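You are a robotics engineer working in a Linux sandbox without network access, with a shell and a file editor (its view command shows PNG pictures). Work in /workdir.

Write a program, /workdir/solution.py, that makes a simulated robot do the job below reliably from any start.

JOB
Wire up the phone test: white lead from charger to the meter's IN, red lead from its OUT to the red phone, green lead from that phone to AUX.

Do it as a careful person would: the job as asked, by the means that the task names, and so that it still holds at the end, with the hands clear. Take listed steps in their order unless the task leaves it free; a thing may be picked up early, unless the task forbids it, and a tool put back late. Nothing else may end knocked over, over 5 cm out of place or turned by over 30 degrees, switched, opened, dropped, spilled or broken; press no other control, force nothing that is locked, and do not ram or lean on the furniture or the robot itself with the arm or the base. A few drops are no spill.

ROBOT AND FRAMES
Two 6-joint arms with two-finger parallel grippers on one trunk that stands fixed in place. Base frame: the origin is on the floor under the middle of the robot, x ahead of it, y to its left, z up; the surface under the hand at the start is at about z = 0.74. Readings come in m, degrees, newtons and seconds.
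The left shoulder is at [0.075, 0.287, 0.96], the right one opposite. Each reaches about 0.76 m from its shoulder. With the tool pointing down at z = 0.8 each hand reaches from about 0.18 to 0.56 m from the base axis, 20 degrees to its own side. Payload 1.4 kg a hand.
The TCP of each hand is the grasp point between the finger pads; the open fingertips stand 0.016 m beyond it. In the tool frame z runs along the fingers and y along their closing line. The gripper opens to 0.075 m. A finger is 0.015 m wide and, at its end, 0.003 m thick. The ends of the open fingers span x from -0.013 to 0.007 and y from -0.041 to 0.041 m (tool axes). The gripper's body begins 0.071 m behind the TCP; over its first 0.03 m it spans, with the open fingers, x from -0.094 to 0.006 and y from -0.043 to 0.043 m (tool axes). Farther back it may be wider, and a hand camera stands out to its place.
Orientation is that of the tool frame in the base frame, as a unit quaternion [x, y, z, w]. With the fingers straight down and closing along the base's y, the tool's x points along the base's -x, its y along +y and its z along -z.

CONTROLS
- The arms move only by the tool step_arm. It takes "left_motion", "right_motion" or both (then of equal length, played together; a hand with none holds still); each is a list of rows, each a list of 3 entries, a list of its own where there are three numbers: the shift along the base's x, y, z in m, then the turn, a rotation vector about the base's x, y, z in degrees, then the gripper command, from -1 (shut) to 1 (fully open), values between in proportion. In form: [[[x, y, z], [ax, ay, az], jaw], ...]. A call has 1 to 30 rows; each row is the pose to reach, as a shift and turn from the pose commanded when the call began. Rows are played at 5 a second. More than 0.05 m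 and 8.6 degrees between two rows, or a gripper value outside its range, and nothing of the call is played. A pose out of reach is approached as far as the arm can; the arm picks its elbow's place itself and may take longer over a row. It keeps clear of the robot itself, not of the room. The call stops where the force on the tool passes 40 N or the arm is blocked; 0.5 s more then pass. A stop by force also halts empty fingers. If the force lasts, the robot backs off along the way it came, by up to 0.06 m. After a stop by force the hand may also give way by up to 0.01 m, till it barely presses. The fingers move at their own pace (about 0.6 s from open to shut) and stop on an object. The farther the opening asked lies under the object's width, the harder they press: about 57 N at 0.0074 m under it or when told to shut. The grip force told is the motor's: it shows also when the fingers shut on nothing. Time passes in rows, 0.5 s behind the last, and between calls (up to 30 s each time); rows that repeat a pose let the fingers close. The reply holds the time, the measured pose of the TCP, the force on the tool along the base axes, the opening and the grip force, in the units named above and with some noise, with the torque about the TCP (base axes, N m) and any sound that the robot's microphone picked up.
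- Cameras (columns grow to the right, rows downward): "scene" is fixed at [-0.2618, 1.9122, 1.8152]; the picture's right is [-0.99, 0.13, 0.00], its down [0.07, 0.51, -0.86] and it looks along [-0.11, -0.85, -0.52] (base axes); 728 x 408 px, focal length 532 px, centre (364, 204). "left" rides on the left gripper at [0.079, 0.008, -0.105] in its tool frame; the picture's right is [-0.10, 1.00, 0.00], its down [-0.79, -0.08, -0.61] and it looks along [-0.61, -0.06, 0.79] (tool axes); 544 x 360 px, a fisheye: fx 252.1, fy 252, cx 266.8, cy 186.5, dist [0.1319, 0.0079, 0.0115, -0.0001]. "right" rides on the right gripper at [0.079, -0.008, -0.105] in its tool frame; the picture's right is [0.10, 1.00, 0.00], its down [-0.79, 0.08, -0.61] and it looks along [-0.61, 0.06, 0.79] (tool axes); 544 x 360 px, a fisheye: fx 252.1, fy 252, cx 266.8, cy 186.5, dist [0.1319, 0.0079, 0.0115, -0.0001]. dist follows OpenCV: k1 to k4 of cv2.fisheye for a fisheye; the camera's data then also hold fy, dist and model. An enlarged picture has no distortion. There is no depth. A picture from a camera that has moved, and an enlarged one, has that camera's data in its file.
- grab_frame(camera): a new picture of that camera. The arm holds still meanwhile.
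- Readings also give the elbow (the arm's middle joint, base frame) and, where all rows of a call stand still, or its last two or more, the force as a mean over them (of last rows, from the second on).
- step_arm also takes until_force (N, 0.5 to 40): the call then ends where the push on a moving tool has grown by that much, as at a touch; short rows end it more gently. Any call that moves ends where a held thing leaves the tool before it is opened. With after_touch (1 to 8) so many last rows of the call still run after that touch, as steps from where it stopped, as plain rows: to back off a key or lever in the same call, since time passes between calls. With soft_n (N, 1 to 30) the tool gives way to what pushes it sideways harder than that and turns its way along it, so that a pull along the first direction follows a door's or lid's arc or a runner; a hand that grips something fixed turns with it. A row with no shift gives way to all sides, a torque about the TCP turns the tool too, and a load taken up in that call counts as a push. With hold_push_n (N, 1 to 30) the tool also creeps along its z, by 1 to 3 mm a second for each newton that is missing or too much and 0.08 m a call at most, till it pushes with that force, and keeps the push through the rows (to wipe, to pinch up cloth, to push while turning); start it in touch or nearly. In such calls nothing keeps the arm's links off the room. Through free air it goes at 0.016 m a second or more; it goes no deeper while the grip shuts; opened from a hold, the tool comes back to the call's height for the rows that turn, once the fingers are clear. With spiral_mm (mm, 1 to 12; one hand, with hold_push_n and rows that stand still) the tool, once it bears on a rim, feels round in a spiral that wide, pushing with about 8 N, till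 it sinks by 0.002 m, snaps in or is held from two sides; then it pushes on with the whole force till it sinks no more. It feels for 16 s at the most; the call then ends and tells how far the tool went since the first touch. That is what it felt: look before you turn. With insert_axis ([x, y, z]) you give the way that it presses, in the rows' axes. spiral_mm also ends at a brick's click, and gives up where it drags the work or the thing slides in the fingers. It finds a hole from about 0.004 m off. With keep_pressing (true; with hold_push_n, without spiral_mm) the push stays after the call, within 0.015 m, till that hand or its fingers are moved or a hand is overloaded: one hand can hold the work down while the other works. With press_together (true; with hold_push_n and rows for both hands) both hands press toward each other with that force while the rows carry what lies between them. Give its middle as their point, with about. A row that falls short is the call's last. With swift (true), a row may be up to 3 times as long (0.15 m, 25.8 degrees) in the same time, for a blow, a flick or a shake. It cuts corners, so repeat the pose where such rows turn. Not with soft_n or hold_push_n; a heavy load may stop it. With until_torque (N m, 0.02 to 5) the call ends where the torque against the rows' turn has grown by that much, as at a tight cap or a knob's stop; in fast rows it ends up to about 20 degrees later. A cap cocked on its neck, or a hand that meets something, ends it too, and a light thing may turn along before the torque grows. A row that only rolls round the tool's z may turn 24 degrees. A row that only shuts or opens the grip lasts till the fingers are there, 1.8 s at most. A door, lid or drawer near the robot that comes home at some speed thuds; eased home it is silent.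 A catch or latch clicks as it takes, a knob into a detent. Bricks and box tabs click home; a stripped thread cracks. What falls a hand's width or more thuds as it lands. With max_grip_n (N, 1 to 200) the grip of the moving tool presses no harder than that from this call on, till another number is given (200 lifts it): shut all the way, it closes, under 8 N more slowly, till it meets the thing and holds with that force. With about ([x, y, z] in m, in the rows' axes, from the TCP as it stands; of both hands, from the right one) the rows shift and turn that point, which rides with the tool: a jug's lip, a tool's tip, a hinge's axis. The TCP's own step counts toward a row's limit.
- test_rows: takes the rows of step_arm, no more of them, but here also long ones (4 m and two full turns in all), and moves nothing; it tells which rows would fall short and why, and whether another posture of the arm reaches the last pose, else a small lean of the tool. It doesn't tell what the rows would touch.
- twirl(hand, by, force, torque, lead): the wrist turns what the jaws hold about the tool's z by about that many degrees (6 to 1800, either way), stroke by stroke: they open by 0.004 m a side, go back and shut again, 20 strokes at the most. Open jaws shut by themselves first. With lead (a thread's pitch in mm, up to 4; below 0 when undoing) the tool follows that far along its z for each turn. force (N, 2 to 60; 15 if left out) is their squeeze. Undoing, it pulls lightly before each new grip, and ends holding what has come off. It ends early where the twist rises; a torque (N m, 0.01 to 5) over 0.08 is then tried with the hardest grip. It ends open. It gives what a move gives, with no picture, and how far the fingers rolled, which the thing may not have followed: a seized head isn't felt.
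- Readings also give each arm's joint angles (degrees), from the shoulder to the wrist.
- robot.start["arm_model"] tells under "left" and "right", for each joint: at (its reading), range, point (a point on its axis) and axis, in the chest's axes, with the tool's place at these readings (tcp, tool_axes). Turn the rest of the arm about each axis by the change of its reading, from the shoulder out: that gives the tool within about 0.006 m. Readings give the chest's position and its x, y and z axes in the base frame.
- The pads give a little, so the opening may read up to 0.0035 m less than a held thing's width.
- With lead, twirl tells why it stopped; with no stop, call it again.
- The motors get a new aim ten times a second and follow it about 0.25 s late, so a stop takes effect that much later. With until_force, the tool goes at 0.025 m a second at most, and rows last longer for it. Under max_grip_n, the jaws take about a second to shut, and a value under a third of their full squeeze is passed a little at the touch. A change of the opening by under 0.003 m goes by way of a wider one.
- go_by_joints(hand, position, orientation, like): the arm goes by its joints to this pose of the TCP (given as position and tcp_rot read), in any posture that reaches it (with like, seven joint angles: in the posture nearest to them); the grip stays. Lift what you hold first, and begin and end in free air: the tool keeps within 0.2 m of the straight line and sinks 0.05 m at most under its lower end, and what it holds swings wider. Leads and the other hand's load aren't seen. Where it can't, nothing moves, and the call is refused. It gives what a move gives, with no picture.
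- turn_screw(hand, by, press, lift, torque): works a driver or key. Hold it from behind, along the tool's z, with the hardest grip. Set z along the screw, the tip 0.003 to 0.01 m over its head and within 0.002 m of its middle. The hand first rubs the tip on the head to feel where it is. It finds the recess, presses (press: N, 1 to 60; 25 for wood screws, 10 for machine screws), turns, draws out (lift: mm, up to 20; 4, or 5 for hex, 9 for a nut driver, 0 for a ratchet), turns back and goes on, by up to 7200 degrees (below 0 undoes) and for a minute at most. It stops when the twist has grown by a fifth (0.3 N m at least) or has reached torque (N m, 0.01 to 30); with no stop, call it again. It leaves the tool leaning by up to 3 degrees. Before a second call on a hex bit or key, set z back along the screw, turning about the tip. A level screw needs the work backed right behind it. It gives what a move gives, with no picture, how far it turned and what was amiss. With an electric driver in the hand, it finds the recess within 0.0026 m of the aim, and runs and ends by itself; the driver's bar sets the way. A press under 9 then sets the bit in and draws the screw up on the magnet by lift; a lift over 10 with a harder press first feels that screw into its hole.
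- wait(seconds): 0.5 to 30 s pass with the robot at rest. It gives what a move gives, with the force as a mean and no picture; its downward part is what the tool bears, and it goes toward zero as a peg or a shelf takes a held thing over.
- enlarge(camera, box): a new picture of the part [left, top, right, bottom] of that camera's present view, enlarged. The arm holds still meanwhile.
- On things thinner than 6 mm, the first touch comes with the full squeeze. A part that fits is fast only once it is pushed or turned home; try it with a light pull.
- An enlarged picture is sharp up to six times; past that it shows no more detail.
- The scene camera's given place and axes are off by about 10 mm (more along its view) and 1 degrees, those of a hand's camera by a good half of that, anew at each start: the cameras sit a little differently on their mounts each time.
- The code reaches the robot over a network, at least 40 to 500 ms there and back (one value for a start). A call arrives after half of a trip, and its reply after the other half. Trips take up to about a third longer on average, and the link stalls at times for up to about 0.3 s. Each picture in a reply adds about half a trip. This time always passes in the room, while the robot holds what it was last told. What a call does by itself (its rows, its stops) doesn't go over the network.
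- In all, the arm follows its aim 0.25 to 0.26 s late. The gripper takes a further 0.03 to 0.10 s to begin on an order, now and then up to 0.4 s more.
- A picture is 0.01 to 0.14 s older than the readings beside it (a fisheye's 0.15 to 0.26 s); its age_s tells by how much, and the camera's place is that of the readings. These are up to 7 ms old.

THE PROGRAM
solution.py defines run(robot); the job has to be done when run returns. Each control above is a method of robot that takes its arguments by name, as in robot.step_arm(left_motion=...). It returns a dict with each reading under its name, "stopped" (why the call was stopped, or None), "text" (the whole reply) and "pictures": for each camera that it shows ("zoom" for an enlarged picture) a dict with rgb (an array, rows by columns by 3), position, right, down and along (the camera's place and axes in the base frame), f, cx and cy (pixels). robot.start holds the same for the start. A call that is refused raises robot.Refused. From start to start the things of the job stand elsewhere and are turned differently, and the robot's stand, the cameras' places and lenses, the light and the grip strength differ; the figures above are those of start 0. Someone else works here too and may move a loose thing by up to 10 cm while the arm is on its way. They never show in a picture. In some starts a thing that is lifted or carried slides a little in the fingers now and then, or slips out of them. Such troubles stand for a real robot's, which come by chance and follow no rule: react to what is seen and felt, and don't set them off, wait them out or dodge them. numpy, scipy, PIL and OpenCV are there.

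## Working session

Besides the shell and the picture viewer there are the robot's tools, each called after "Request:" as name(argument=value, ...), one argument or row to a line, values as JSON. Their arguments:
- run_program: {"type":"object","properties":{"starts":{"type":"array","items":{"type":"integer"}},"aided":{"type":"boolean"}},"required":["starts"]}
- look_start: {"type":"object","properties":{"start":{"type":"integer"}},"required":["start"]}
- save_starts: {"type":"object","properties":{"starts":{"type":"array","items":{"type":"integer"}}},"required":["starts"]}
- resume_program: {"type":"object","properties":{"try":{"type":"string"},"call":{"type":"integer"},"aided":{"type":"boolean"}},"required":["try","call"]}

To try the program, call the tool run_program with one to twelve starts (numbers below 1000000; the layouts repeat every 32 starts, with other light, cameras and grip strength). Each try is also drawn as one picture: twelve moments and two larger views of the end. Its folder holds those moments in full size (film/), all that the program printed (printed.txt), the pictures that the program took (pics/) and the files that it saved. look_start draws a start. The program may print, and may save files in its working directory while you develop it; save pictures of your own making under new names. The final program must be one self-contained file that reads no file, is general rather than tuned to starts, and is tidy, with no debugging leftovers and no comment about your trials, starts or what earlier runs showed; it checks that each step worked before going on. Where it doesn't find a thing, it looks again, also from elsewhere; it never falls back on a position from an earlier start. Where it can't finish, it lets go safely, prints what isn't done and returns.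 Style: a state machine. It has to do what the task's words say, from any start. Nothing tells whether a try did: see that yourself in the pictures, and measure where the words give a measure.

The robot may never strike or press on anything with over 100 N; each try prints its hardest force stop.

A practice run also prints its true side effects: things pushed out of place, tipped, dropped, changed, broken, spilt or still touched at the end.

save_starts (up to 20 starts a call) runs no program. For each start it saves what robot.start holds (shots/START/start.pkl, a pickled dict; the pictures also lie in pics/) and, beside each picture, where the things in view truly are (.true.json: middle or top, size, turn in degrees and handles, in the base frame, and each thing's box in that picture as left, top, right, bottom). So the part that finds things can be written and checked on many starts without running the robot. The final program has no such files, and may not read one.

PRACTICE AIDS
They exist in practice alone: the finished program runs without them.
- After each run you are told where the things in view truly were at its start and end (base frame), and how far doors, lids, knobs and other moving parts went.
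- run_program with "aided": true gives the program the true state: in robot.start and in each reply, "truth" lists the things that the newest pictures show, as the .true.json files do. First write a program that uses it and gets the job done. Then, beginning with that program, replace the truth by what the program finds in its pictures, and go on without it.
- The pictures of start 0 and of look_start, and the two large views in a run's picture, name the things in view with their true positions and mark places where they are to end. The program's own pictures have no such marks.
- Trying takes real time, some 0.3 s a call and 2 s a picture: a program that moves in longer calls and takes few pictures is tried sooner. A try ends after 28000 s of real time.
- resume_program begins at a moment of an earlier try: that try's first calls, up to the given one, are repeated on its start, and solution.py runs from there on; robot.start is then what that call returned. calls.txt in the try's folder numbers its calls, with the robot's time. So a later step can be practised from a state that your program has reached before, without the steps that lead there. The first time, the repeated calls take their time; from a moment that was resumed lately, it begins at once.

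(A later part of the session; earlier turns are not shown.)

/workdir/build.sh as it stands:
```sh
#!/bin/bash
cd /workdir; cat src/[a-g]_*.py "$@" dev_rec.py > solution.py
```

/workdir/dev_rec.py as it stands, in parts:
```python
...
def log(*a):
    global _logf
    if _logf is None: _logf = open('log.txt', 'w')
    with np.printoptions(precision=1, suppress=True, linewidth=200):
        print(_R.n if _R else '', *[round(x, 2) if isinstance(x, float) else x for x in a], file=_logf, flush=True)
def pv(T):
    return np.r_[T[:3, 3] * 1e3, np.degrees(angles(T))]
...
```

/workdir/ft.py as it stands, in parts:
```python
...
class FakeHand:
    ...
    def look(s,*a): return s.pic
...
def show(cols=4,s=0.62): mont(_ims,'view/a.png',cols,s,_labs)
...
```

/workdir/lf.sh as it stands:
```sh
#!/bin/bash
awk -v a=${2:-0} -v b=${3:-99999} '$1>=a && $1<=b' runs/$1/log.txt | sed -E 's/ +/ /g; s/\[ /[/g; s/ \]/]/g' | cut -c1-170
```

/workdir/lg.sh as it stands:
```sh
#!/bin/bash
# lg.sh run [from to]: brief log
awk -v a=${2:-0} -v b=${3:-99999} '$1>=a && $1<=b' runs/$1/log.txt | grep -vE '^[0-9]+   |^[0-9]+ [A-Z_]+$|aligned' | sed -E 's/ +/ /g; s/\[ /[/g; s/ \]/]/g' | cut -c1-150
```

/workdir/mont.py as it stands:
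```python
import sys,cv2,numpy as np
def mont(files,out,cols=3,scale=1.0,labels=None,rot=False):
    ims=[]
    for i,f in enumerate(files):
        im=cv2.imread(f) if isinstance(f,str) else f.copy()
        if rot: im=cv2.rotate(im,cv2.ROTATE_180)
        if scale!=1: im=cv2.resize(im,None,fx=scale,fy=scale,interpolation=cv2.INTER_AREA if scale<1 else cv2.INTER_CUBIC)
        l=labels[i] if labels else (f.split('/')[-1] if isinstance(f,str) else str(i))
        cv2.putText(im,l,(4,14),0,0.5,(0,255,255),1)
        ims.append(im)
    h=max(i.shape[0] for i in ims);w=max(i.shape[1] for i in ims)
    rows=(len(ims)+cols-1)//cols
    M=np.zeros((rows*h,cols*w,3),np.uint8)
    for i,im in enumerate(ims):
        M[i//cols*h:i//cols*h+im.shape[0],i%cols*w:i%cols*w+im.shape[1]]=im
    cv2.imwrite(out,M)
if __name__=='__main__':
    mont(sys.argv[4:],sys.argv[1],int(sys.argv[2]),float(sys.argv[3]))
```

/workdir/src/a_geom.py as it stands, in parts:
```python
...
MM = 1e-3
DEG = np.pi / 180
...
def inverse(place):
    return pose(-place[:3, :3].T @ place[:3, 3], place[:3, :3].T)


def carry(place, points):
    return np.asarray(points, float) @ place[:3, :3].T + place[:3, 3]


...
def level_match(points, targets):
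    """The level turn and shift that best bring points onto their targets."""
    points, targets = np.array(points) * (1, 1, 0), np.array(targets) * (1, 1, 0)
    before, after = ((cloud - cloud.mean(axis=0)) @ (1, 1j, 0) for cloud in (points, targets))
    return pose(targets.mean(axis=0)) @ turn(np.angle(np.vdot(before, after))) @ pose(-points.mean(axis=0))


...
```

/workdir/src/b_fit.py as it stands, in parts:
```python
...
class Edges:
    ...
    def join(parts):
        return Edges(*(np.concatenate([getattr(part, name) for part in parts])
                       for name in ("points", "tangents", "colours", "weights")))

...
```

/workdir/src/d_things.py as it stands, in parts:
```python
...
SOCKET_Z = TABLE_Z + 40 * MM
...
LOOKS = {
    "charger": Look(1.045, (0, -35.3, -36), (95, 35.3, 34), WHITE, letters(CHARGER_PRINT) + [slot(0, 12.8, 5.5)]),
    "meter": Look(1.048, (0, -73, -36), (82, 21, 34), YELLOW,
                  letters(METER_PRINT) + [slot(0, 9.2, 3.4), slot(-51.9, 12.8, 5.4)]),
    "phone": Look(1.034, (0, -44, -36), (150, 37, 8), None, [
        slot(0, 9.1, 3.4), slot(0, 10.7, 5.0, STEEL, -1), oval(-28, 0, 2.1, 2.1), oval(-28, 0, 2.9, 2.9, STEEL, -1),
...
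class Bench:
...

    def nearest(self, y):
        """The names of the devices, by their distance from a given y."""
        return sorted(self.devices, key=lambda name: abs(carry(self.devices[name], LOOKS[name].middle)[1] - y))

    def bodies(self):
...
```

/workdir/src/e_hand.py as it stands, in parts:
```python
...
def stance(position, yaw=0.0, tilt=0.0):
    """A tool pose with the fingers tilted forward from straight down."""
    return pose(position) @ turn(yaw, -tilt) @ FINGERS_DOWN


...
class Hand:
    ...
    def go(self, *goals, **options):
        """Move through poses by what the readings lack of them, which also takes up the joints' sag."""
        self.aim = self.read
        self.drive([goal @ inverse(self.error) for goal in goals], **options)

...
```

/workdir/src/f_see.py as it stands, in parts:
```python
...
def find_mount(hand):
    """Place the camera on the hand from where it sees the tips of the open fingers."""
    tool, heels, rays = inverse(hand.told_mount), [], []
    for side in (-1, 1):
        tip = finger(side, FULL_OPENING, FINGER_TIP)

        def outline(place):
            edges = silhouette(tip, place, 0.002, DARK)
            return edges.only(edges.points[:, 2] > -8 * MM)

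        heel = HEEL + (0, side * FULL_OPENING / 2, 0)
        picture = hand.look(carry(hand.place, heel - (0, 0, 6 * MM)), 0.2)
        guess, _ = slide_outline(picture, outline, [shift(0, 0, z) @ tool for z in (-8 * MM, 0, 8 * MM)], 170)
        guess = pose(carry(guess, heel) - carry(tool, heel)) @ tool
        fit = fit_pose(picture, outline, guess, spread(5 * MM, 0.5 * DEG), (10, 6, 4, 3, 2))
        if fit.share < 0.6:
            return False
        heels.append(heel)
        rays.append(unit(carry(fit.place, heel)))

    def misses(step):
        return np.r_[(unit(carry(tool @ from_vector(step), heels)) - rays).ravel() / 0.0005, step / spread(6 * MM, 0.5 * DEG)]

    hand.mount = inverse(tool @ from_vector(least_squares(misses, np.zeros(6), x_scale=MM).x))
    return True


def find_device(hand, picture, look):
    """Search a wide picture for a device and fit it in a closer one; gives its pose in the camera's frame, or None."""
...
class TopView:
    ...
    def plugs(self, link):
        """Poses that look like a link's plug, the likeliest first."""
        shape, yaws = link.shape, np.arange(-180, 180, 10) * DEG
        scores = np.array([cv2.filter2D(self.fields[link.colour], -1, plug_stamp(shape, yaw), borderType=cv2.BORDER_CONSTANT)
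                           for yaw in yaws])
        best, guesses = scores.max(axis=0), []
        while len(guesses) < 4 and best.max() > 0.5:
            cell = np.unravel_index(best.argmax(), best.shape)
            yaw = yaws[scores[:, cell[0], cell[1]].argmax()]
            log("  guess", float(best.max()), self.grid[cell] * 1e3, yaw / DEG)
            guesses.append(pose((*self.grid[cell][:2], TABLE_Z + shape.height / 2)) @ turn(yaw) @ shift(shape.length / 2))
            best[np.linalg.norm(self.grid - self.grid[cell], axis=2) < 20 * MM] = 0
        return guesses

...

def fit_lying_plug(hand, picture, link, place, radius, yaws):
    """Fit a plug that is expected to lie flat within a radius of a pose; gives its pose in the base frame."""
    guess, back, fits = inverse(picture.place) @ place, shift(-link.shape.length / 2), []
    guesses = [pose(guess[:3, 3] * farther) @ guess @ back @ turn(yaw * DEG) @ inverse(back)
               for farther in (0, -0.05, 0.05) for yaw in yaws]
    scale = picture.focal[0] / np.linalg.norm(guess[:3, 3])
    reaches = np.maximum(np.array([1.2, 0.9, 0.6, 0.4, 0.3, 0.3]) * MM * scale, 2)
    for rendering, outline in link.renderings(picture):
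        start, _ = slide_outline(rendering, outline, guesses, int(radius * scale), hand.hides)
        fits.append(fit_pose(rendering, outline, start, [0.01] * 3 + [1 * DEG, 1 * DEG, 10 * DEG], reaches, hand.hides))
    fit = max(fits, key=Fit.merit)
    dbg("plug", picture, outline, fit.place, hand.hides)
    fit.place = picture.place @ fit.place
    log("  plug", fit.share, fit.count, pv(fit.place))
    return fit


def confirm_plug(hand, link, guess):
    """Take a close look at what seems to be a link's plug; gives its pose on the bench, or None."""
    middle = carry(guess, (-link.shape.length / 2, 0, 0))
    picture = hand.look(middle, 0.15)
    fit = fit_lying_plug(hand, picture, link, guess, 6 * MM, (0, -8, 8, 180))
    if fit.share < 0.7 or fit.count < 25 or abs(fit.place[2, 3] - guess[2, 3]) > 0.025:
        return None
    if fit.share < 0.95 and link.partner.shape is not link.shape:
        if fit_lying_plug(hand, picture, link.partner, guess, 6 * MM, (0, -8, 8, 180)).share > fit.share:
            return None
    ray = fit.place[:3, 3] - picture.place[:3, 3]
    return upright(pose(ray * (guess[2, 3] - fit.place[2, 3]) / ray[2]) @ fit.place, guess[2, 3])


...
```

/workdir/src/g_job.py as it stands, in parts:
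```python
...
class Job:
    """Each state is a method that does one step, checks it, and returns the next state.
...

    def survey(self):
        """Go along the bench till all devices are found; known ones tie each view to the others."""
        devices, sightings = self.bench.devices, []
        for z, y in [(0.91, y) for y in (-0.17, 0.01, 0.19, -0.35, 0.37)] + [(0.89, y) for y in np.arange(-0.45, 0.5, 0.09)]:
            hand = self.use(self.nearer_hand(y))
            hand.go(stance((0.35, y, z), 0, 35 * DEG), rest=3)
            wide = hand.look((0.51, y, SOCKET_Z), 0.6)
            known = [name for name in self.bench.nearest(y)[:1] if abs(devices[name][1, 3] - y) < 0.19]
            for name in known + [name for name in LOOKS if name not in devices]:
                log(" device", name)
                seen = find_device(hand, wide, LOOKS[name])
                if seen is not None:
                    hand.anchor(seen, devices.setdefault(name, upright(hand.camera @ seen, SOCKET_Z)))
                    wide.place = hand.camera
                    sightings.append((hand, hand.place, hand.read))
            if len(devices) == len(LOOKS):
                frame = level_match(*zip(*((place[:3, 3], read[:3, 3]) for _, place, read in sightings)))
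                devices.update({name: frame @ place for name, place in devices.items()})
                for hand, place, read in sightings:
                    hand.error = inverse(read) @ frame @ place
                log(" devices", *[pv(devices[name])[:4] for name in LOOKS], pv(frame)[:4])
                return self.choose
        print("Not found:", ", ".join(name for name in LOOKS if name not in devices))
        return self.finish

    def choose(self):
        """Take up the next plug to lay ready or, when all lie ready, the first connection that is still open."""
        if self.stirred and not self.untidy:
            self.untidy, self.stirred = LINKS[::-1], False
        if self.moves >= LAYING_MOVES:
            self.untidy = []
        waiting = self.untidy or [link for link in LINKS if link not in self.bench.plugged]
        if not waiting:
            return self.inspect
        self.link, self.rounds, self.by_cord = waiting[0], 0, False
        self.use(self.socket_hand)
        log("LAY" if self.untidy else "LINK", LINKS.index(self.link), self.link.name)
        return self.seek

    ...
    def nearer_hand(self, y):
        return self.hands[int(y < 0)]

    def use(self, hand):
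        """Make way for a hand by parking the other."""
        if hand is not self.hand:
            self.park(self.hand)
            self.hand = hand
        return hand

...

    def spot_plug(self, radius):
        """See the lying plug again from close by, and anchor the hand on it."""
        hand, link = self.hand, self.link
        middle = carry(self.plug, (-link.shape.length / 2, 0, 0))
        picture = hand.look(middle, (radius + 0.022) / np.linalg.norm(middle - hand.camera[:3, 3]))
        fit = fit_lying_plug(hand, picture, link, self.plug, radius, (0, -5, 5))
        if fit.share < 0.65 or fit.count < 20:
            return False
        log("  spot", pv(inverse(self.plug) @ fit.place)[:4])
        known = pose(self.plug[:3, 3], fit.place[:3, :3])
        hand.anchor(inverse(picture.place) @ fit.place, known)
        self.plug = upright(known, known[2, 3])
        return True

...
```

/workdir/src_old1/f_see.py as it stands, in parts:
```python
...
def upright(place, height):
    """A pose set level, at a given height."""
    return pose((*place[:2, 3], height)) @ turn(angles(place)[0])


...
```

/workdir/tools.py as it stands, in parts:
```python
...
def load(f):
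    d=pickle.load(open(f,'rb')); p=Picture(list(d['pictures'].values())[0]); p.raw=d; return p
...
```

```bash
cd /workdir && ./lf.sh 019_start8 0 18; echo; ./lf.sh 019_start11 40 47; echo;  ./lf.sh 019_start7 19 31
```

```text
0 CALIBRATE
4 mount [-0.4 -1.7 -6.3 -0.7 0.1 -0.]
8 mount [2.9 3.8 -0. 0.1 -0. -0.]
8 SURVEY
10 device charger
10 wide 0.11 [599.5 -226.1 820.9 2.2 -6.4 -3.3]
10 device meter
10 wide 0.14 [470.8 -11.3 795.7 5. -1.5 0.8]
10 device phone
10 wide 0.56 [481.9 -153.4 784.2 3.4 -0.9 5.1]
11 close 1.0 597 [476.4 -151. 787.5 0.6 -1.5 1.7]
11 device speaker
11 wide 0.33 [475.2 -307.6 779.3 -1.4 0.5 -3.6]
12 close 0.87 588 [477.9 -309.8 780.1 0.7 -0. 0.1]
15 device phone
15 wide 0.28 [575.8 -32.7 767.4 1.4 1.8 -2.]
15 device charger
15 wide 0.41 [469.6 164.6 775.7 2.6 1.4 -2.1]
16 close 1.0 558 [471.5 164.4 774.5 1.2 -1.2 -4.]
16 device meter
16 wide 0.46 [478.2 20.5 777.7 2. 0.5 -1.7]
17 close 0.99 773 [474.7 20.9 780. 1.3 0.1 -0.1]
17 devices [469. 166.8 780. 1.2] [472. 23.3 780. 1.2] [473. -148.6 780. 0.5] [474.3 -307.2 780. 0.6] [-3. 3.3 0. -0.1]
17 CHOOSE
18 LAY 5 the green lead's jack plug in AUX
18 SEEK

40 guess 0.92 [433. 88.3 744.] -10.0
40 guess 0.79 [455. 208.3 744.] 0.0
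40 guess 0.52 [435. 208.3 744.] -10.0
40 guess 0.5 [413. 89.3 744.] -10.0
41 plug 0.46 30 [458.1 89.5 727. -6. 0.3 0.2]
42 plug 1.0 73 [469.7 206.4 743.6 -5.8 0.2 -0.2]
42 FOUND 2 [468.8 206. -5.8] [-6.4 124.3]
42 REVIEW
42 review 0 bare False taken True crossing False grip True
42 would True 31.0 33.0
42 CHOOSE
42 LAY 1 the white lead's small plug in the meter's IN
42 SEEK
44 device 1.0 774 [1.7 0.6 -0.5 0. -0.1 0.2]
45 guess 0.96 [331. 84.7 744.] -10.0
45 guess 0.74 [368. 194.7 744.] -10.0
45 guess 0.54 [311. 87.7 744.] -180.0
46 plug 0.84 70 [310.4 91.4 755.8 165.9 -0.8 -0.4]
46 plug 0.38 38 [308.3 95.9 770. 169.3 0.6 -0.6]
46 FOUND 1 [315. 88.8 165.9] [-161.1 -46.3]
46 REVIEW
46 review 0 bare False taken True crossing True grip False
46 CHOOSE
46 LAY 0 the white lead's wide plug in the charger
46 SEEK

19 device meter
19 wide 0.58 [481. 175.7 783.2 -3.7 -0.7 0.5]
20 close 1.0 775 [477.9 175.9 783.2 1.2 -1.3 0.8]
20 device charger
20 wide 0.37 [461.9 314.6 780.2 -2.3 -0.7 -4.2]
21 close 1.0 558 [462.7 317. 780.3 1.6 -0. 0.1]
21 devices [474.9 324. 780. -0.1] [474.8 180.5 780. -0.1] [472.7 -18.4 780. -0.1] [474.1 -155.8 780. 3.2] [2.9 21.2 0. -1.7]
21 CHOOSE
22 LAY 5 the green lead's jack plug in AUX
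22 SEEK
24 device 0.83 420 [0.3 5.1 -3.1 -0. 0.4 1.2]
25 guess 0.96 [302. -114.3 744.] 20.0
25 guess 0.96 [262. -0.3 744.] 30.0
25 guess 0.74 [244. -10.3 744.] -150.0
25 guess 0.73 [283. -121.3 744.] -160.0
26 plug 1.0 93 [312.7 -109. 743.7 25. 0.1 0.]
27 plug 0.98 106 [274.4 7.2 738.6 25. 0.1 -0.1]
27 FOUND 5 [312.5 -109.1 25.] [-158.8 55.7]
27 REVIEW
27 review 0 bare False taken False crossing False grip True
27 would False 23.8 2.0
27 CHOOSE
27 LAY 4 the green lead's jack plug in the red phone
27 SEEK
29 device 0.89 462 [1.1 1.6 0.4 -0.2 -0.5 0.1]
30 guess 0.96 [262. -0.2 744.] 30.0
30 guess 0.95 [302. -114.2 744.] 30.0
30 guess 0.77 [244. -10.2 744.] -150.0
30 guess 0.72 [283. -122.2 744.] -160.0
31 plug 0.97 106 [273. 6.5 737.9 25.2 0.3 -0.1]
```

```bash
cd /workdir && ./lf.sh 019_start7 8 21; ./lf.sh 019_start4 8 19; python replay.py 019_start11 45-46 
```

```text
8 mount [-2.5 -5.9 2.5 -0.4 0. 0.]
8 SURVEY
10 device charger
10 wide 0.16 [517.2 -203.5 760. -3.7 3.9 -5.]
10 device meter
10 wide 0.09 [476. -149.2 776.6 4.8 0.8 6.2]
10 device phone
10 wide 0.37 [428.3 -25.8 799.2 3.5 -2.8 0.9]
11 close 0.5 300 [432.4 -22.9 796.4 4.2 -2. -3.4]
11 device speaker
11 wide 0.39 [480.8 -162. 782.1 2.8 -0.5 -1.4]
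12 close 0.98 662 [476.7 -162.6 783.1 4.9 -0.4 -3.]
15 device speaker
15 wide 0.2 [521.4 14.6 766.2 -1.3 2.6 2.5]
15 device charger
15 wide 0.14 [572.1 168.9 777. 2.2 0.8 -2.2]
15 device meter
15 wide 0.34 [449.5 164.3 781.8 1.9 0.3 -1.7]
16 close 1.0 774 [466.6 173.7 766.6 1.7 0.7 -4.4]
16 device phone
16 wide 0.55 [481.7 -28.7 774.4 4.3 0.6 -0.1]
17 close 1.0 598 [470.6 -25.2 781.2 1.7 0.1 0.]
19 device meter
19 wide 0.58 [481. 175.7 783.2 -3.7 -0.7 0.5]
20 close 1.0 775 [477.9 175.9 783.2 1.2 -1.3 0.8]
20 device charger
20 wide 0.37 [461.9 314.6 780.2 -2.3 -0.7 -4.2]
21 close 1.0 558 [462.7 317. 780.3 1.6 -0. 0.1]
21 devices [474.9 324. 780. -0.1] [474.8 180.5 780. -0.1] [472.7 -18.4 780. -0.1] [474.1 -155.8 780. 3.2] [2.9 21.2 0. -1.7]
21 CHOOSE
8 mount [-0.5 -2.8 2.4 0.7 -0.1 -0.]
8 SURVEY
10 device charger
10 wide 0.12 [616.5 -224. 816.6 -5.8 -5.4 -5.2]
10 device meter
10 wide 0.11 [458.7 -20.6 811.9 3.5 -5.1 1.6]
10 device phone
10 wide 0.53 [486.2 -150.9 792.2 4.4 -2.7 -0.5]
11 close 1.0 596 [479.8 -148.3 795.5 0.6 -3.1 1.5]
11 device speaker
11 wide 0.4 [478.9 -305. 779.2 -0.2 0.2 -3.]
12 close 0.93 623 [481.8 -307.2 779.9 0.7 -0.1 0.1]
15 device phone
15 wide 0.29 [466.6 -141.4 786.4 -5. 0.1 -6.]
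15 device charger
15 wide 0.55 [470.6 168.2 783.7 3.5 0.2 -1.]
16 close 0.99 555 [477.5 172.1 779.8 -0.9 -0.3 -0.5]
16 device meter
16 wide 0.35 [477.5 27.2 776.8 1.8 0.8 -1.7]
17 close 1.0 775 [475.4 28.5 780. -0.9 0.1 -0.1]
17 devices [482.2 166.7 780. -2.8] [475.6 23.3 780. -2.7] [473.9 -153.5 780. -1.2] [470.7 -312.3 780. -1.2] [-0.8 10.4 0. -1.9]
17 CHOOSE
18 LAY 5 the green lead's jack plug in AUX
18 SEEK
```

View /workdir/view/a.png

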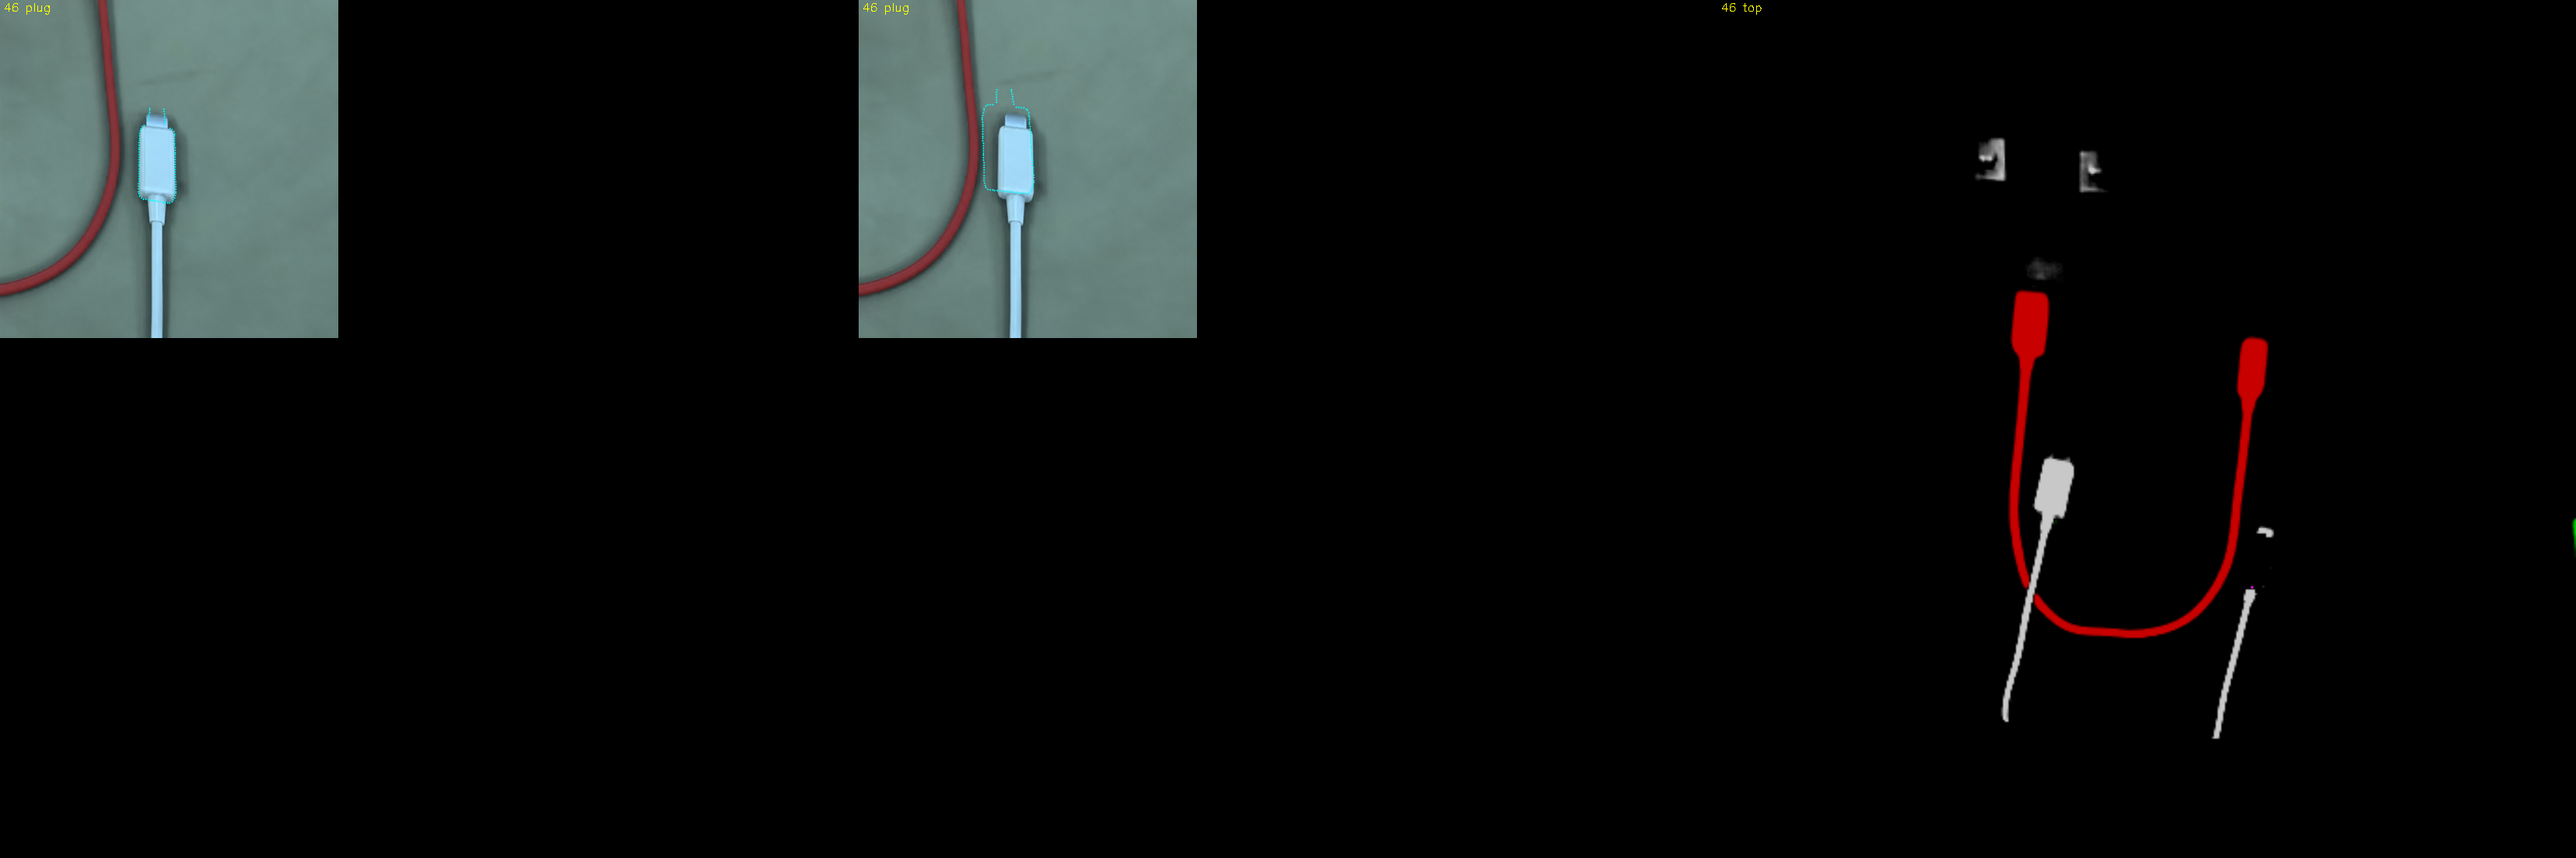

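```bash
cd /workdir && python - <<'EOF'
import re
p='src/f_see.py'; s=open(p).read()
s=s.replace("(0, -8, 8, 180)","(0, -8, 8)")
s=s.replace("axis=2) < 20 * MM] = 0","axis=2) < 27 * MM] = 0")
s=s.replace("def fit_lying_plug(hand, picture, link, place, radius, yaws):","def fit_lying_plug(hand, picture, link, place, radius):")
s=s.replace("for farther in (0, -0.05, 0.05) for yaw in yaws]","for farther in (0, -0.05, 0.05) for yaw in (0, -7, 7)]")
s=s.replace(", 6 * MM, (0, -8, 8))",", 6 * MM)")
open(p,'w').write(s)
p='src/g_job.py'; s=open(p).read()
s=s.replace("self.plug, radius, (0, -5, 5))","self.plug, radius)")
a=s.index("    def survey(self):"); b=s.index("    def choose(self):")
s=s[:a]+'''    def survey(self):
        """Go along the bench till all devices are found."""
        devices = self.bench.devices
        for z, y in [(0.91, y) for y in (-0.19, 0.01, 0.21, -0.35, 0.37)] + [(0.89, y) for y in np.arange(-0.45, 0.5, 0.09)]:
            for name, seen in self.look_for([name for name in LOOKS if name not in devices], y, z).items():
                devices[name] = upright(self.hand.camera @ seen, SOCKET_Z)
            if len(devices) == len(LOOKS):
                return self.relate
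        print("Not found:", ", ".join(name for name in LOOKS if name not in devices))
        return self.finish

    def relate(self):
        """See each two neighbouring devices from one place, which ties them better than the arms' readings do."""
        row, sightings = self.bench.nearest(1), []
        devices = {row[0]: self.bench.devices[row[0]]}
        for first, second in zip(row, row[1:]):
            seen = self.look_for((first, second), (self.bench.middle(first) + self.bench.middle(second)) / 2, 0.91)
            for name in {first, second} - set(seen):
                seen[name] = inverse(self.hand.camera) @ self.bench.devices[name]
            camera = devices[first] @ inverse(seen[first])
            devices[second] = upright(camera @ seen[second], SOCKET_Z)
            sightings.append((camera[:3, 3], self.hand.camera[:3, 3]))
        frame = level_match(*zip(*sightings))
        self.bench.devices = {name: frame @ place for name, place in devices.items()}
        log(" devices", *[pv(self.bench.devices[name])[:4] for name in LOOKS], pv(frame)[:4])
        return self.choose

'''+s[b:]
s=s.replace('''    def spot_plug(self, radius):''','''    def look_for(self, names, y, z):
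        """Look at the row of devices from one place; gives the poses, in the camera's frame, of those that show."""
        hand = self.use(self.nearer_hand(y))
        hand.go(stance((0.35, y, z), 0, 35 * DEG), rest=3)
        wide = hand.look((0.51, y, SOCKET_Z), 0.6)
        seen = {name: find_device(hand, wide, LOOKS[name]) for name in names}
        return {name: place for name, place in seen.items() if place is not None}

    def spot_plug(self, radius):''')
open(p,'w').write(s)
p='src/d_things.py'; s=open(p).read()
s=s.replace('''    def nearest(self, y):
        """The names of the devices, by their distance from a given y."""
        return sorted(self.devices, key=lambda name: abs(carry(self.devices[name], LOOKS[name].middle)[1] - y))
''','''    def middle(self, name):
        """The y of a device's middle."""
        return carry(self.devices[name], LOOKS[name].middle)[1]

    def nearest(self, y):
        """The names of the devices, by their distance from a given y."""
        return sorted(self.devices, key=lambda name: abs(self.middle(name) - y))
''')
open(p,'w').write(s)
EOF
cat > x_lay.py <<'EOF'


Job.plan = lambda self: None
EOF
./build.sh x_lay.py && python -c "import solution"
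```

```text
(no output)
```

Request:
run_program(
  starts=[0,3,7,11],
)

```text
start 0: the program ran to its end; ended at 439 s after 273 calls; force stops 0; side effects: none; picture: runs/020_start0/film.png
truly, at the start (base frame, m): white lead middle [0.38, 0.304, 0.742]; white wide plug middle [0.497, 0.314, 0.744], turned -113.0 degrees; white small plug middle [0.441, 0.213, 0.744], turned -113.0 degrees; red lead middle [0.276, -0.009, 0.742]; red wide plug middle [0.36, 0.076, 0.744], turned -73.0 degrees; red small plug middle [0.382, -0.042, 0.744], turned -74.0 degrees; green lead middle [0.287, -0.127, 0.742]; green jack plug middle [0.406, -0.099, 0.744], turned -105.0 degrees; green jack plug middle [0.362, -0.211, 0.744], turned -105.0 degrees; burnt charging board middle [0.3, 0.44, 0.743], turned -90.0 degrees
truly, at the end (base frame, m): white lead middle [0.287, 0.153, 0.742]; white wide plug middle [0.382, 0.232, 0.744], turned -71.0 degrees; white small plug middle [0.384, 0.099, 0.744], turned -91.0 degrees; red lead middle [0.283, -0.042, 0.742]; red wide plug middle [0.383, 0.016, 0.744], turned -92.0 degrees; red small plug middle [0.378, -0.111, 0.744], turned -94.0 degrees; green lead middle [0.283, -0.23, 0.742]; green jack plug middle [0.383, -0.177, 0.744], turned -92.0 degrees; green jack plug middle [0.386, -0.296, 0.745], turned -100.0 degrees; burnt charging board middle [0.3, 0.44, 0.743], turned -90.0 degrees; board rest middle [0.35, 0.55, 0.744], turned -90.0 degrees; new charging board middle [0.35, 0.55, 0.751], turned -90.0 degrees

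start 3: the program ran to its end; ended at 1338 s after 716 calls; force stops 43, the hardest at 65 N; side effects: none; picture: runs/020_start3/film.png
truly, at the start (base frame, m): white lead middle [0.314, 0.166, 0.743]; white wide plug middle [0.428, 0.195, 0.745], turned -105.0 degrees; white small plug middle [0.387, 0.085, 0.744], turned -104.0 degrees; red lead middle [0.401, 0.153, 0.742]; red wide plug middle [0.5, 0.219, 0.744], turned -85.0 degrees; red small plug middle [0.498, 0.098, 0.744], turned -86.0 degrees; green lead middle [0.336, -0.148, 0.742]; green jack plug middle [0.458, -0.149, 0.744], turned -119.0 degrees; green jack plug middle [0.39, -0.248, 0.744], turned -119.0 degrees; burnt charging board middle [0.35, 0.49, 0.743], turned -90.0 degrees
truly, at the end (base frame, m): white lead middle [0.33, 0.223, 0.742]; white wide plug middle [0.373, 0.381, 0.744], turned -25.0 degrees; white small plug middle [0.428, 0.129, 0.744], turned -97.0 degrees; red lead middle [0.352, 0.103, 0.743]; red wide plug middle [0.463, 0.179, 0.745], turned -66.0 degrees; red small plug middle [0.418, -0.009, 0.744], turned -116.0 degrees; green lead middle [0.336, -0.148, 0.742]; green jack plug middle [0.458, -0.149, 0.744], turned -119.0 degrees; green jack plug middle [0.39, -0.248, 0.744], turned -119.0 degrees; burnt charging board middle [0.35, 0.49, 0.743], turned -90.0 degrees; board rest middle [0.4, 0.6, 0.744], turned -90.0 degrees; new charging board middle [0.4, 0.6, 0.751], turned -90.0 degrees
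The left hand could not be parked.
Not done: the white lead's wide plug in the charger; the white lead's small plug in the meter's IN; the red lead's wide plug in the meter's OUT; the red lead's small plug in the red phone; the green lead's jack plug in the red phone; the green lead's jack plug in AUX

start 7: the program ran to its end; ended at 397 s after 212 calls; force stops 0; side effects: none; picture: runs/020_start7/film.png
truly, at the start (base frame, m): white lead middle [0.268, 0.26, 0.742]; white wide plug middle [0.377, 0.302, 0.744], turned -97.0 degrees; white small plug middle [0.351, 0.19, 0.744], turned -97.0 degrees; red lead middle [0.326, 0.098, 0.742]; red wide plug middle [0.422, 0.169, 0.744], turned -83.0 degrees; red small plug middle [0.424, 0.048, 0.744], turned -83.0 degrees; green lead middle [0.196, -0.097, 0.739]; green jack plug middle [0.274, -0.003, 0.744], turned -68.0 degrees; green jack plug middle [0.307, -0.118, 0.744], turned -68.0 degrees; burnt charging board middle [0.3, 0.54, 0.743], turned -90.0 degrees
truly, at the end (base frame, m): white lead middle [0.268, 0.26, 0.742]; white wide plug middle [0.377, 0.302, 0.744], turned -97.0 degrees; white small plug middle [0.351, 0.19, 0.744], turned -97.0 degrees; red lead middle [0.292, 0.053, 0.742]; red wide plug middle [0.385, 0.113, 0.744], turned -92.0 degrees; red small plug middle [0.393, -0.025, 0.744], turned -107.0 degrees; green lead middle [0.289, -0.142, 0.742]; green jack plug middle [0.392, -0.096, 0.745], turned -97.0 degrees; green jack plug middle [0.388, -0.193, 0.745], turned -84.0 degrees; burnt charging board middle [0.3, 0.54, 0.743], turned -90.0 degrees; board rest middle [0.35, 0.65, 0.744], turned -90.0 degrees; new charging board middle [0.35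, 0.65, 0.751], turned -90.0 degrees

start 11: the program ran to its end; ended at 456 s after 266 calls; force stops 0; side effects: none; picture: runs/020_start11/film.png
truly, at the start (base frame, m): white lead middle [0.252, 0.167, 0.743]; white wide plug middle [0.366, 0.196, 0.745], turned -103.0 degrees; white small plug middle [0.326, 0.088, 0.744], turned -104.0 degrees; red lead middle [0.345, 0.162, 0.742]; red wide plug middle [0.455, 0.208, 0.744], turned -96.0 degrees; red small plug middle [0.43, 0.09, 0.744], turned -96.0 degrees; green lead middle [0.239, -0.156, 0.742]; green jack plug middle [0.34, -0.087, 0.744], turned -84.0 degrees; green jack plug middle [0.34, -0.208, 0.744], turned -84.0 degrees; burnt charging board middle [0.3, 0.49, 0.743], turned -90.0 degrees
truly, at the end (base frame, m): white lead middle [0.283, 0.227, 0.742]; white wide plug middle [0.381, 0.28, 0.744], turned -90.0 degrees; white small plug middle [0.379, 0.156, 0.744], turned -104.0 degrees; red lead middle [0.281, 0.017, 0.742]; red wide plug middle [0.381, 0.066, 0.744], turned -94.0 degrees; red small plug middle [0.376, -0.051, 0.744], turned -95.0 degrees; green lead middle [0.286, -0.194, 0.742]; green jack plug middle [0.383, -0.13, 0.744], turned -87.0 degrees; green jack plug middle [0.392, -0.242, 0.745], turned -83.0 degrees; burnt charging board middle [0.3, 0.49, 0.743], turned -90.0 degrees; board rest middle [0.35, 0.6, 0.744], turned -90.0 degrees; new charging board middle [0.35, 0.6, 0.751], turned -90.0 degrees
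```

```bash
cd /workdir; ./lg.sh 020_start3 25 330 | grep -v -E ' would| device |TABLE' | head -120
```

```text
32 devices [529.1 281.6 780. -0.6] [527.2 138.3 780. -0.5] [523.2 -60.2 780. -0.5] [522.3 -218.7 780. -0.5] [8. -4.3 0. 1.3]
32 LAY 5 the green lead's jack plug in AUX
37 FOUND 5 [396.1 -250.6 -29.4] [-125.9 -33.]
37 ready 0
37 LAY 4 the green lead's jack plug in the red phone
42 FOUND 4 [465.5 -151.9 -29.2] [-56.9 -63.3]
42 ready 0
42 LAY 3 the red lead's small plug in the red phone
53 FOUND 3 [511.9 99.5 3.1] [-12.7 159.5]
53 review 0 bare True taken False crossing False grip True
53 grip True 27.4 [-15.7 0. 0.] 33.0
72 width 11.0
74 lay [443.2 -54.5 -0.5] [-80. 5.]
78 LAY 2 the red lead's wide plug in the meter's OUT
83 FOUND 2 [507.9 222.2 35.2] [-20. 138.2]
83 review 0 bare False taken True crossing True grip True
83 LAY 1 the white lead's small plug in the meter's IN
87 FOUND 1 [401.7 83.8 -13.7] [-125. -55.6]
87 review 0 bare True taken True crossing True grip True
87 LAY 0 the white lead's wide plug in the charger
91 FOUND 0 [447.7 142.7 -26.7] [-80.1 -139.7]
91 review 0 bare False taken False crossing False grip False
92 LAY 3 the red lead's small plug in the red phone
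96 FOUND 3 [445.4 -57. -29.] [-77.8 2.5]
96 ready 0
97 LAY 2 the red lead's wide plug in the meter's OUT
101 FOUND 2 [508.5 221.8 35.2] [-19.4 137.8]
101 review 1 bare True taken True crossing False grip True
101 grip True 31.0 [-18. 0. 0.] 33.0
113 width 15.0
115 lay [446.6 64.6 -0.5] [-80. -20.]
118 LAY 1 the white lead's small plug in the meter's IN
122 FOUND 1 [385.9 60.8 -22.] [-140.6 -78.7]
122 review 0 bare True taken False crossing True grip False
122 LAY 0 the white lead's wide plug in the charger
126 FOUND 0 [376.2 81. -48.3] [-150.9 -202.2]
126 review 0 bare False taken False crossing False grip False
126 LAY 2 the red lead's wide plug in the meter's OUT
131 FOUND 2 [451.4 66.2 -23.8] [-75.2 -18.4]
131 ready 0
131 LAY 1 the white lead's small plug in the meter's IN
135 FOUND 1 [386.2 60.7 -21.9] [-140.3 -78.8]
135 review 1 bare True taken False crossing True grip False
135 LAY 0 the white lead's wide plug in the charger
139 FOUND 0 [376.1 80.9 -48.6] [-151. -202.2]
139 review 1 bare False taken False crossing False grip False
139 LAY 1 the white lead's small plug in the meter's IN
143 FOUND 1 [386.2 60.8 -22.] [-140.4 -78.7]
143 review 2 bare True taken False crossing True grip True
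143 grip False 17.0 [-40.7 -0.2 2.5] 15.0
158 width 3.2
160 lay [447.3 149. -21.8] [-80. 10.]
163 LAY 0 the white lead's wide plug in the charger
168 FOUND 0 [421.2 152.5 -49.6] [-106.6 -130.2]
168 review 0 bare False taken False crossing False grip False
168 LAY 1 the white lead's small plug in the meter's IN
172 FOUND 1 [457.6 159.2 -1.] [-69.8 20.3]
172 review 0 bare False taken True crossing False grip False
172 LAY 0 the white lead's wide plug in the charger
176 FOUND 0 [421.1 151.8 -49.4] [-106.7 -130.9]
176 review 1 bare False taken False crossing False grip False
176 LAY 1 the white lead's small plug in the meter's IN
180 FOUND 1 [457.5 158.7 -1.] [-69.8 19.8]
180 review 1 bare False taken True crossing False grip False
180 LAY 0 the white lead's wide plug in the charger
184 FOUND 0 [420.9 152. -49.5] [-106.9 -130.8]
184 review 2 bare False taken False crossing False grip True
184 grip False 17.0 [-63. -0.2 -0.] 15.0
199 width 3.0
201 lay [449.2 282.4 -48.5] [-80. 0.]
204 LAY 1 the white lead's small plug in the meter's IN
208 FOUND 1 [446.8 153.9 -23.4] [-80.6 14.9]
208 review 0 bare False taken True crossing False grip False
208 LAY 0 the white lead's wide plug in the charger
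212 FOUND 0 [455.8 285. -33.7] [-73.4 2.6]
212 ready 0
212 LAY 1 the white lead's small plug in the meter's IN
216 FOUND 1 [446.9 153.9 -23.4] [-80.4 14.9]
216 review 1 bare False taken True crossing False grip False
216 LAY 1 the white lead's small plug in the meter's IN
225 FOUND 1 [446.5 155. -22.8] [-80.9 16.]
225 review 2 bare False taken True crossing False grip True
225 grip False 17.0 [-45.7 0. 0.] 15.0
246 width 2.9
248 lay [417.2 139.2 -24.9] [-110. 0.]
251 LAY 1 the white lead's small plug in the meter's IN
255 FOUND 1 [414.7 140.5 -26.4] [-112.5 1.3]
255 review 0 bare False taken True crossing False grip False
255 LAY 1 the white lead's small plug in the meter's IN
259 FOUND 1 [414.9 140.3 -26.3] [-112.4 1.1]
259 review 1 bare False taken True crossing False grip False
259 LAY 1 the white lead's small plug in the meter's IN
263 FOUND 1 [414.8 140.4 -26.4] [-112.4 1.1]
263 review 2 bare False taken True crossing False grip True
263 grip False 17.0 [-95.6 -1.5 5.] 15.0
278 width 3.3
280 lay [462.5 168.8 -26.4] [-65. 30.]
283 LAY 1 the white lead's small plug in the meter's IN
287 FOUND 1 [434.9 137.6 -48.7] [-92.3 -1.4]
287 review 0 bare False taken True crossing False grip False
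287 LAY 1 the white lead's small plug in the meter's IN
291 FOUND 1 [434.9 137.7 -48.7] [-92.3 -1.4]
291 review 1 bare False taken True crossing False grip False
291 LAY 1 the white lead's small plug in the meter's IN
295 FOUND 1 [434.7 137.7 -48.6] [-92.5 -1.3]
295 review 2 bare False taken True crossing False grip True
295 grip True 27.4 [-15.7 0. 0.] 33.0
308 width 11.4
310 lay [417.1 129.2 -0.5] [-110. -10.]
313 LAY 1 the white lead's small plug in the meter's IN
317 FOUND 1 [423.4 128.6 -8.4] [-103.7 -10.5]
317 review 0 bare False taken True crossing False grip False
317 LAY 1 the white lead's small plug in the meter's IN
321 FOUND 1 [423.2 128.7 -8.3] [-103.9 -10.5]
321 review 1 bare False taken True crossing False grip False
321 LAY 1 the white lead's small plug in the meter's IN
325 FOUND 1 [423.4 128.6 -8.4] [-103.7 -10.6]
325 review 2 bare False taken True crossing False grip True
325 grip True 27.4 [-15.7 0. 0.] 33.0
```

```bash
cd /workdir && grep -n -B12 SETBACK runs/020_start3/log.txt | head -60 | cut -c1-170; cat > tv.py <<'EOF'
"""tv.py RUN [lo hi]: the wide seek pictures of a run"""
import sys,glob,pickle,os,cv2,numpy as np,re
from mont import mont
run=sys.argv[1]; want=[int(a) for a in sys.argv[2:]]
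f=open(f'runs/{run}/rec.pkl','rb'); pickle.load(f)
pngs=sorted((p for p in glob.glob(f'runs/{run}/pics/*.png') if not os.path.basename(p).startswith('000_')),key=lambda p:int(os.path.basename(p).split('_')[0]))
n=0; wide=[]
while True:
    try: nm,k,out=pickle.load(f)
    except EOFError: break
    n+=1
    if isinstance(out,str): continue
    for v in out.get('pictures',{}).values():
        p=pngs.pop(0)
        if nm=='enlarge' and k['box'][2]-k['box'][0]>=335: wide.append((n,p))
sel=[max((w for w in wide if w[0]<=c),key=lambda w:w[0]) for c in want] if want else wide
ims=[cv2.rotate(cv2.imread(p),cv2.ROTATE_180) for _,p in sel]
c=min(len(ims),4 if len(ims)<=12 else 6); mont(ims,'view/a.png',c,min(1,1600/c/ims[0].shape[1]),[str(n) for n,_ in sel])
EOF
python tv.py 020_start3 53 83 101 122 168 208 255 317
```

```text
776-457   device 0.11 12 [-26.9  16.1  13.8   0.    0.1  -0. ]
777-458   guess 0.92 [399.  -17.5 744. ] -30.0
778-458   guess 0.69 [444.  188.5 744. ] 30.0
779-459   plug 0.55 40 [437.6 -86.8 682.4 -25.1   0.2   0.2]
780-460   plug 1.0 84 [459.4 197.8 736.7  24.5  -0.2   0. ]
781-460  FOUND 2 [453.  197.8  24.5] [-74.7 113.2]
782-460 REVIEW
783-460  review 2 bare True taken False crossing False grip True
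784-460 APPROACH
785-460  grip False 17.0 [-56.6  -2.1 -25. ] 15.0
786-462   plug 0.68 93 [471.1 208.8 729.1  24.9  -2.1   0.4]
787-462   spot [ 21.    2.5 -15.4   0.5]
788:463 SETBACK stopped in row 7 (left hand): the force on the tool passed its limit at 50 N (the readings are from after the stop); the commanded pose is now the measure
--
799-473   plug 0.39 26 [ 802.3 -321.6  562.    26.5   -0.1   -0.4]
800-474   plug 0.29 29 [ 486.9 -332.4  457.4 -172.    -0.2   -0.4]
801-476   device 0.04 15 [ -7.2 -29.1  50.1  -0.1  -0.    0. ]
802-477   device 0.0 0 [56.  17.8 35.1  0.  -0.   0. ]
803-478   guess 0.74 [483.   62.8 744. ] 20.0
804-478   guess 0.66 [321.   47.8 744. ] -170.0
805-478   guess 0.66 [442.   49.8 744. ] -10.0
806-478   guess 0.66 [414.   55.8 744. ] 160.0
807-479   plug 0.25 22 [ 635.8 -132.3  568.6   24.9   -0.1   -0.7]
808-480   plug 0.31 56 [ 220.6 -205.   414.4 -171.5    0.2    0.7]
809-481   plug 0.1 10 [ 572.  -215.6  481.6  -11.4    0.5    0.3]
810-482   plug 0.14 15 [ 442.9 -170.5  441.8  166.4   -0.4   -0.6]
811:483 SETBACK stopped in row 5 (left hand): the force on the tool passed its limit at 50 N (the readings are from after the stop); the commanded pose is now the measure
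--
822-493   plug 0.36 25 [ 802.  -337.6  552.4   28.4    0.2    0.5]
823-494   plug 0.31 32 [ 467.4 -335.2  488.6 -172.1   -0.3   -0.5]
824-496   device 0.02 10 [ 48.6 -29.6  17.1   0.1  -0.   -0.1]
825-497   device 0.0 0 [168.9 -60.5 214.7   0.    0.    0. ]
826-498   guess 0.71 [479.   59.8 744. ] 30.0
827-498   guess 0.66 [326.   45.8 744. ] -170.0
828-498   guess 0.66 [451.   47.8 744. ] -160.0
829-498   guess 0.65 [418.   52.8 744. ] 160.0
830-499   plug 0.22 19 [ 669.2 -174.4  520.9   31.8    0.    -0.7]
831-500   plug 0.32 55 [ 232.2 -232.1  392.4 -171.9    0.1    0.6]
832-501   plug 0.22 23 [ 539.8 -226.8  477.4 -153.7   -0.    -0.6]
833-502   plug 0.14 15 [ 453.1 -181.3  446.4  165.9   -0.5   -0.6]
834:503 SETBACK stopped in row 4 (left hand): the force on the tool passed its limit at 56 N (the readings are from after the stop); the commanded pose is now the measure
--
845-513   plug 0.32 37 [ 421.6 -404.6  460.4 -165.9    0.1    0.6]
846-514   plug 0.3 32 [ 475.8 -335.1  491.4 -172.2   -0.2   -0.5]
847-516   device 0.03 11 [ 41.3 -21.6  31.6   0.   -0.   -0.1]
848-517   device 0.0 0 [ -74.6  -18.2 -113.6    0.    -0.    -0. ]
849-518   guess 0.68 [478.   56.8 744. ] 30.0
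850-518   guess 0.66 [326.   43.8 744. ] -170.0
851-518   guess 0.65 [448.   46.8 744. ] -10.0
852-518   guess 0.64 [421.   52.8 744. ] 160.0
853-519   plug 0.32 25 [ 664.4 -173.2  506.5   26.1    0.1    0.7]
854-520   plug 0.35 61 [ 232.  -241.4  393.1 -170.2    0.1    0.7]
855-521   plug 0.18 17 [ 592.6 -235.9  490.4  -18.3    0.6    0.2]
856-522   plug 0.14 15 [ 464.8 -185.8  450.9  166.    -0.3   -0.5]
857:523 SETBACK stopped in row 4 (left hand): the force on the tool passed its limit at 56 N (the readings are from after the stop); the commanded pose is now the measure
--
871-533   plug 0.28 37 [ 334.5  148.6  436.3 -121.6    0.4   -0.8]
872-534   plug 0.31 44 [334.7  85.  440.3  58.9   0.2  -0.2]
873-536   device 0.05 30 [  2.5 -56.6  28.8  -0.2  -0.    0.3]
874-537   device 0.0 0 [0. 0. 0. 0. 0. 0.]
```

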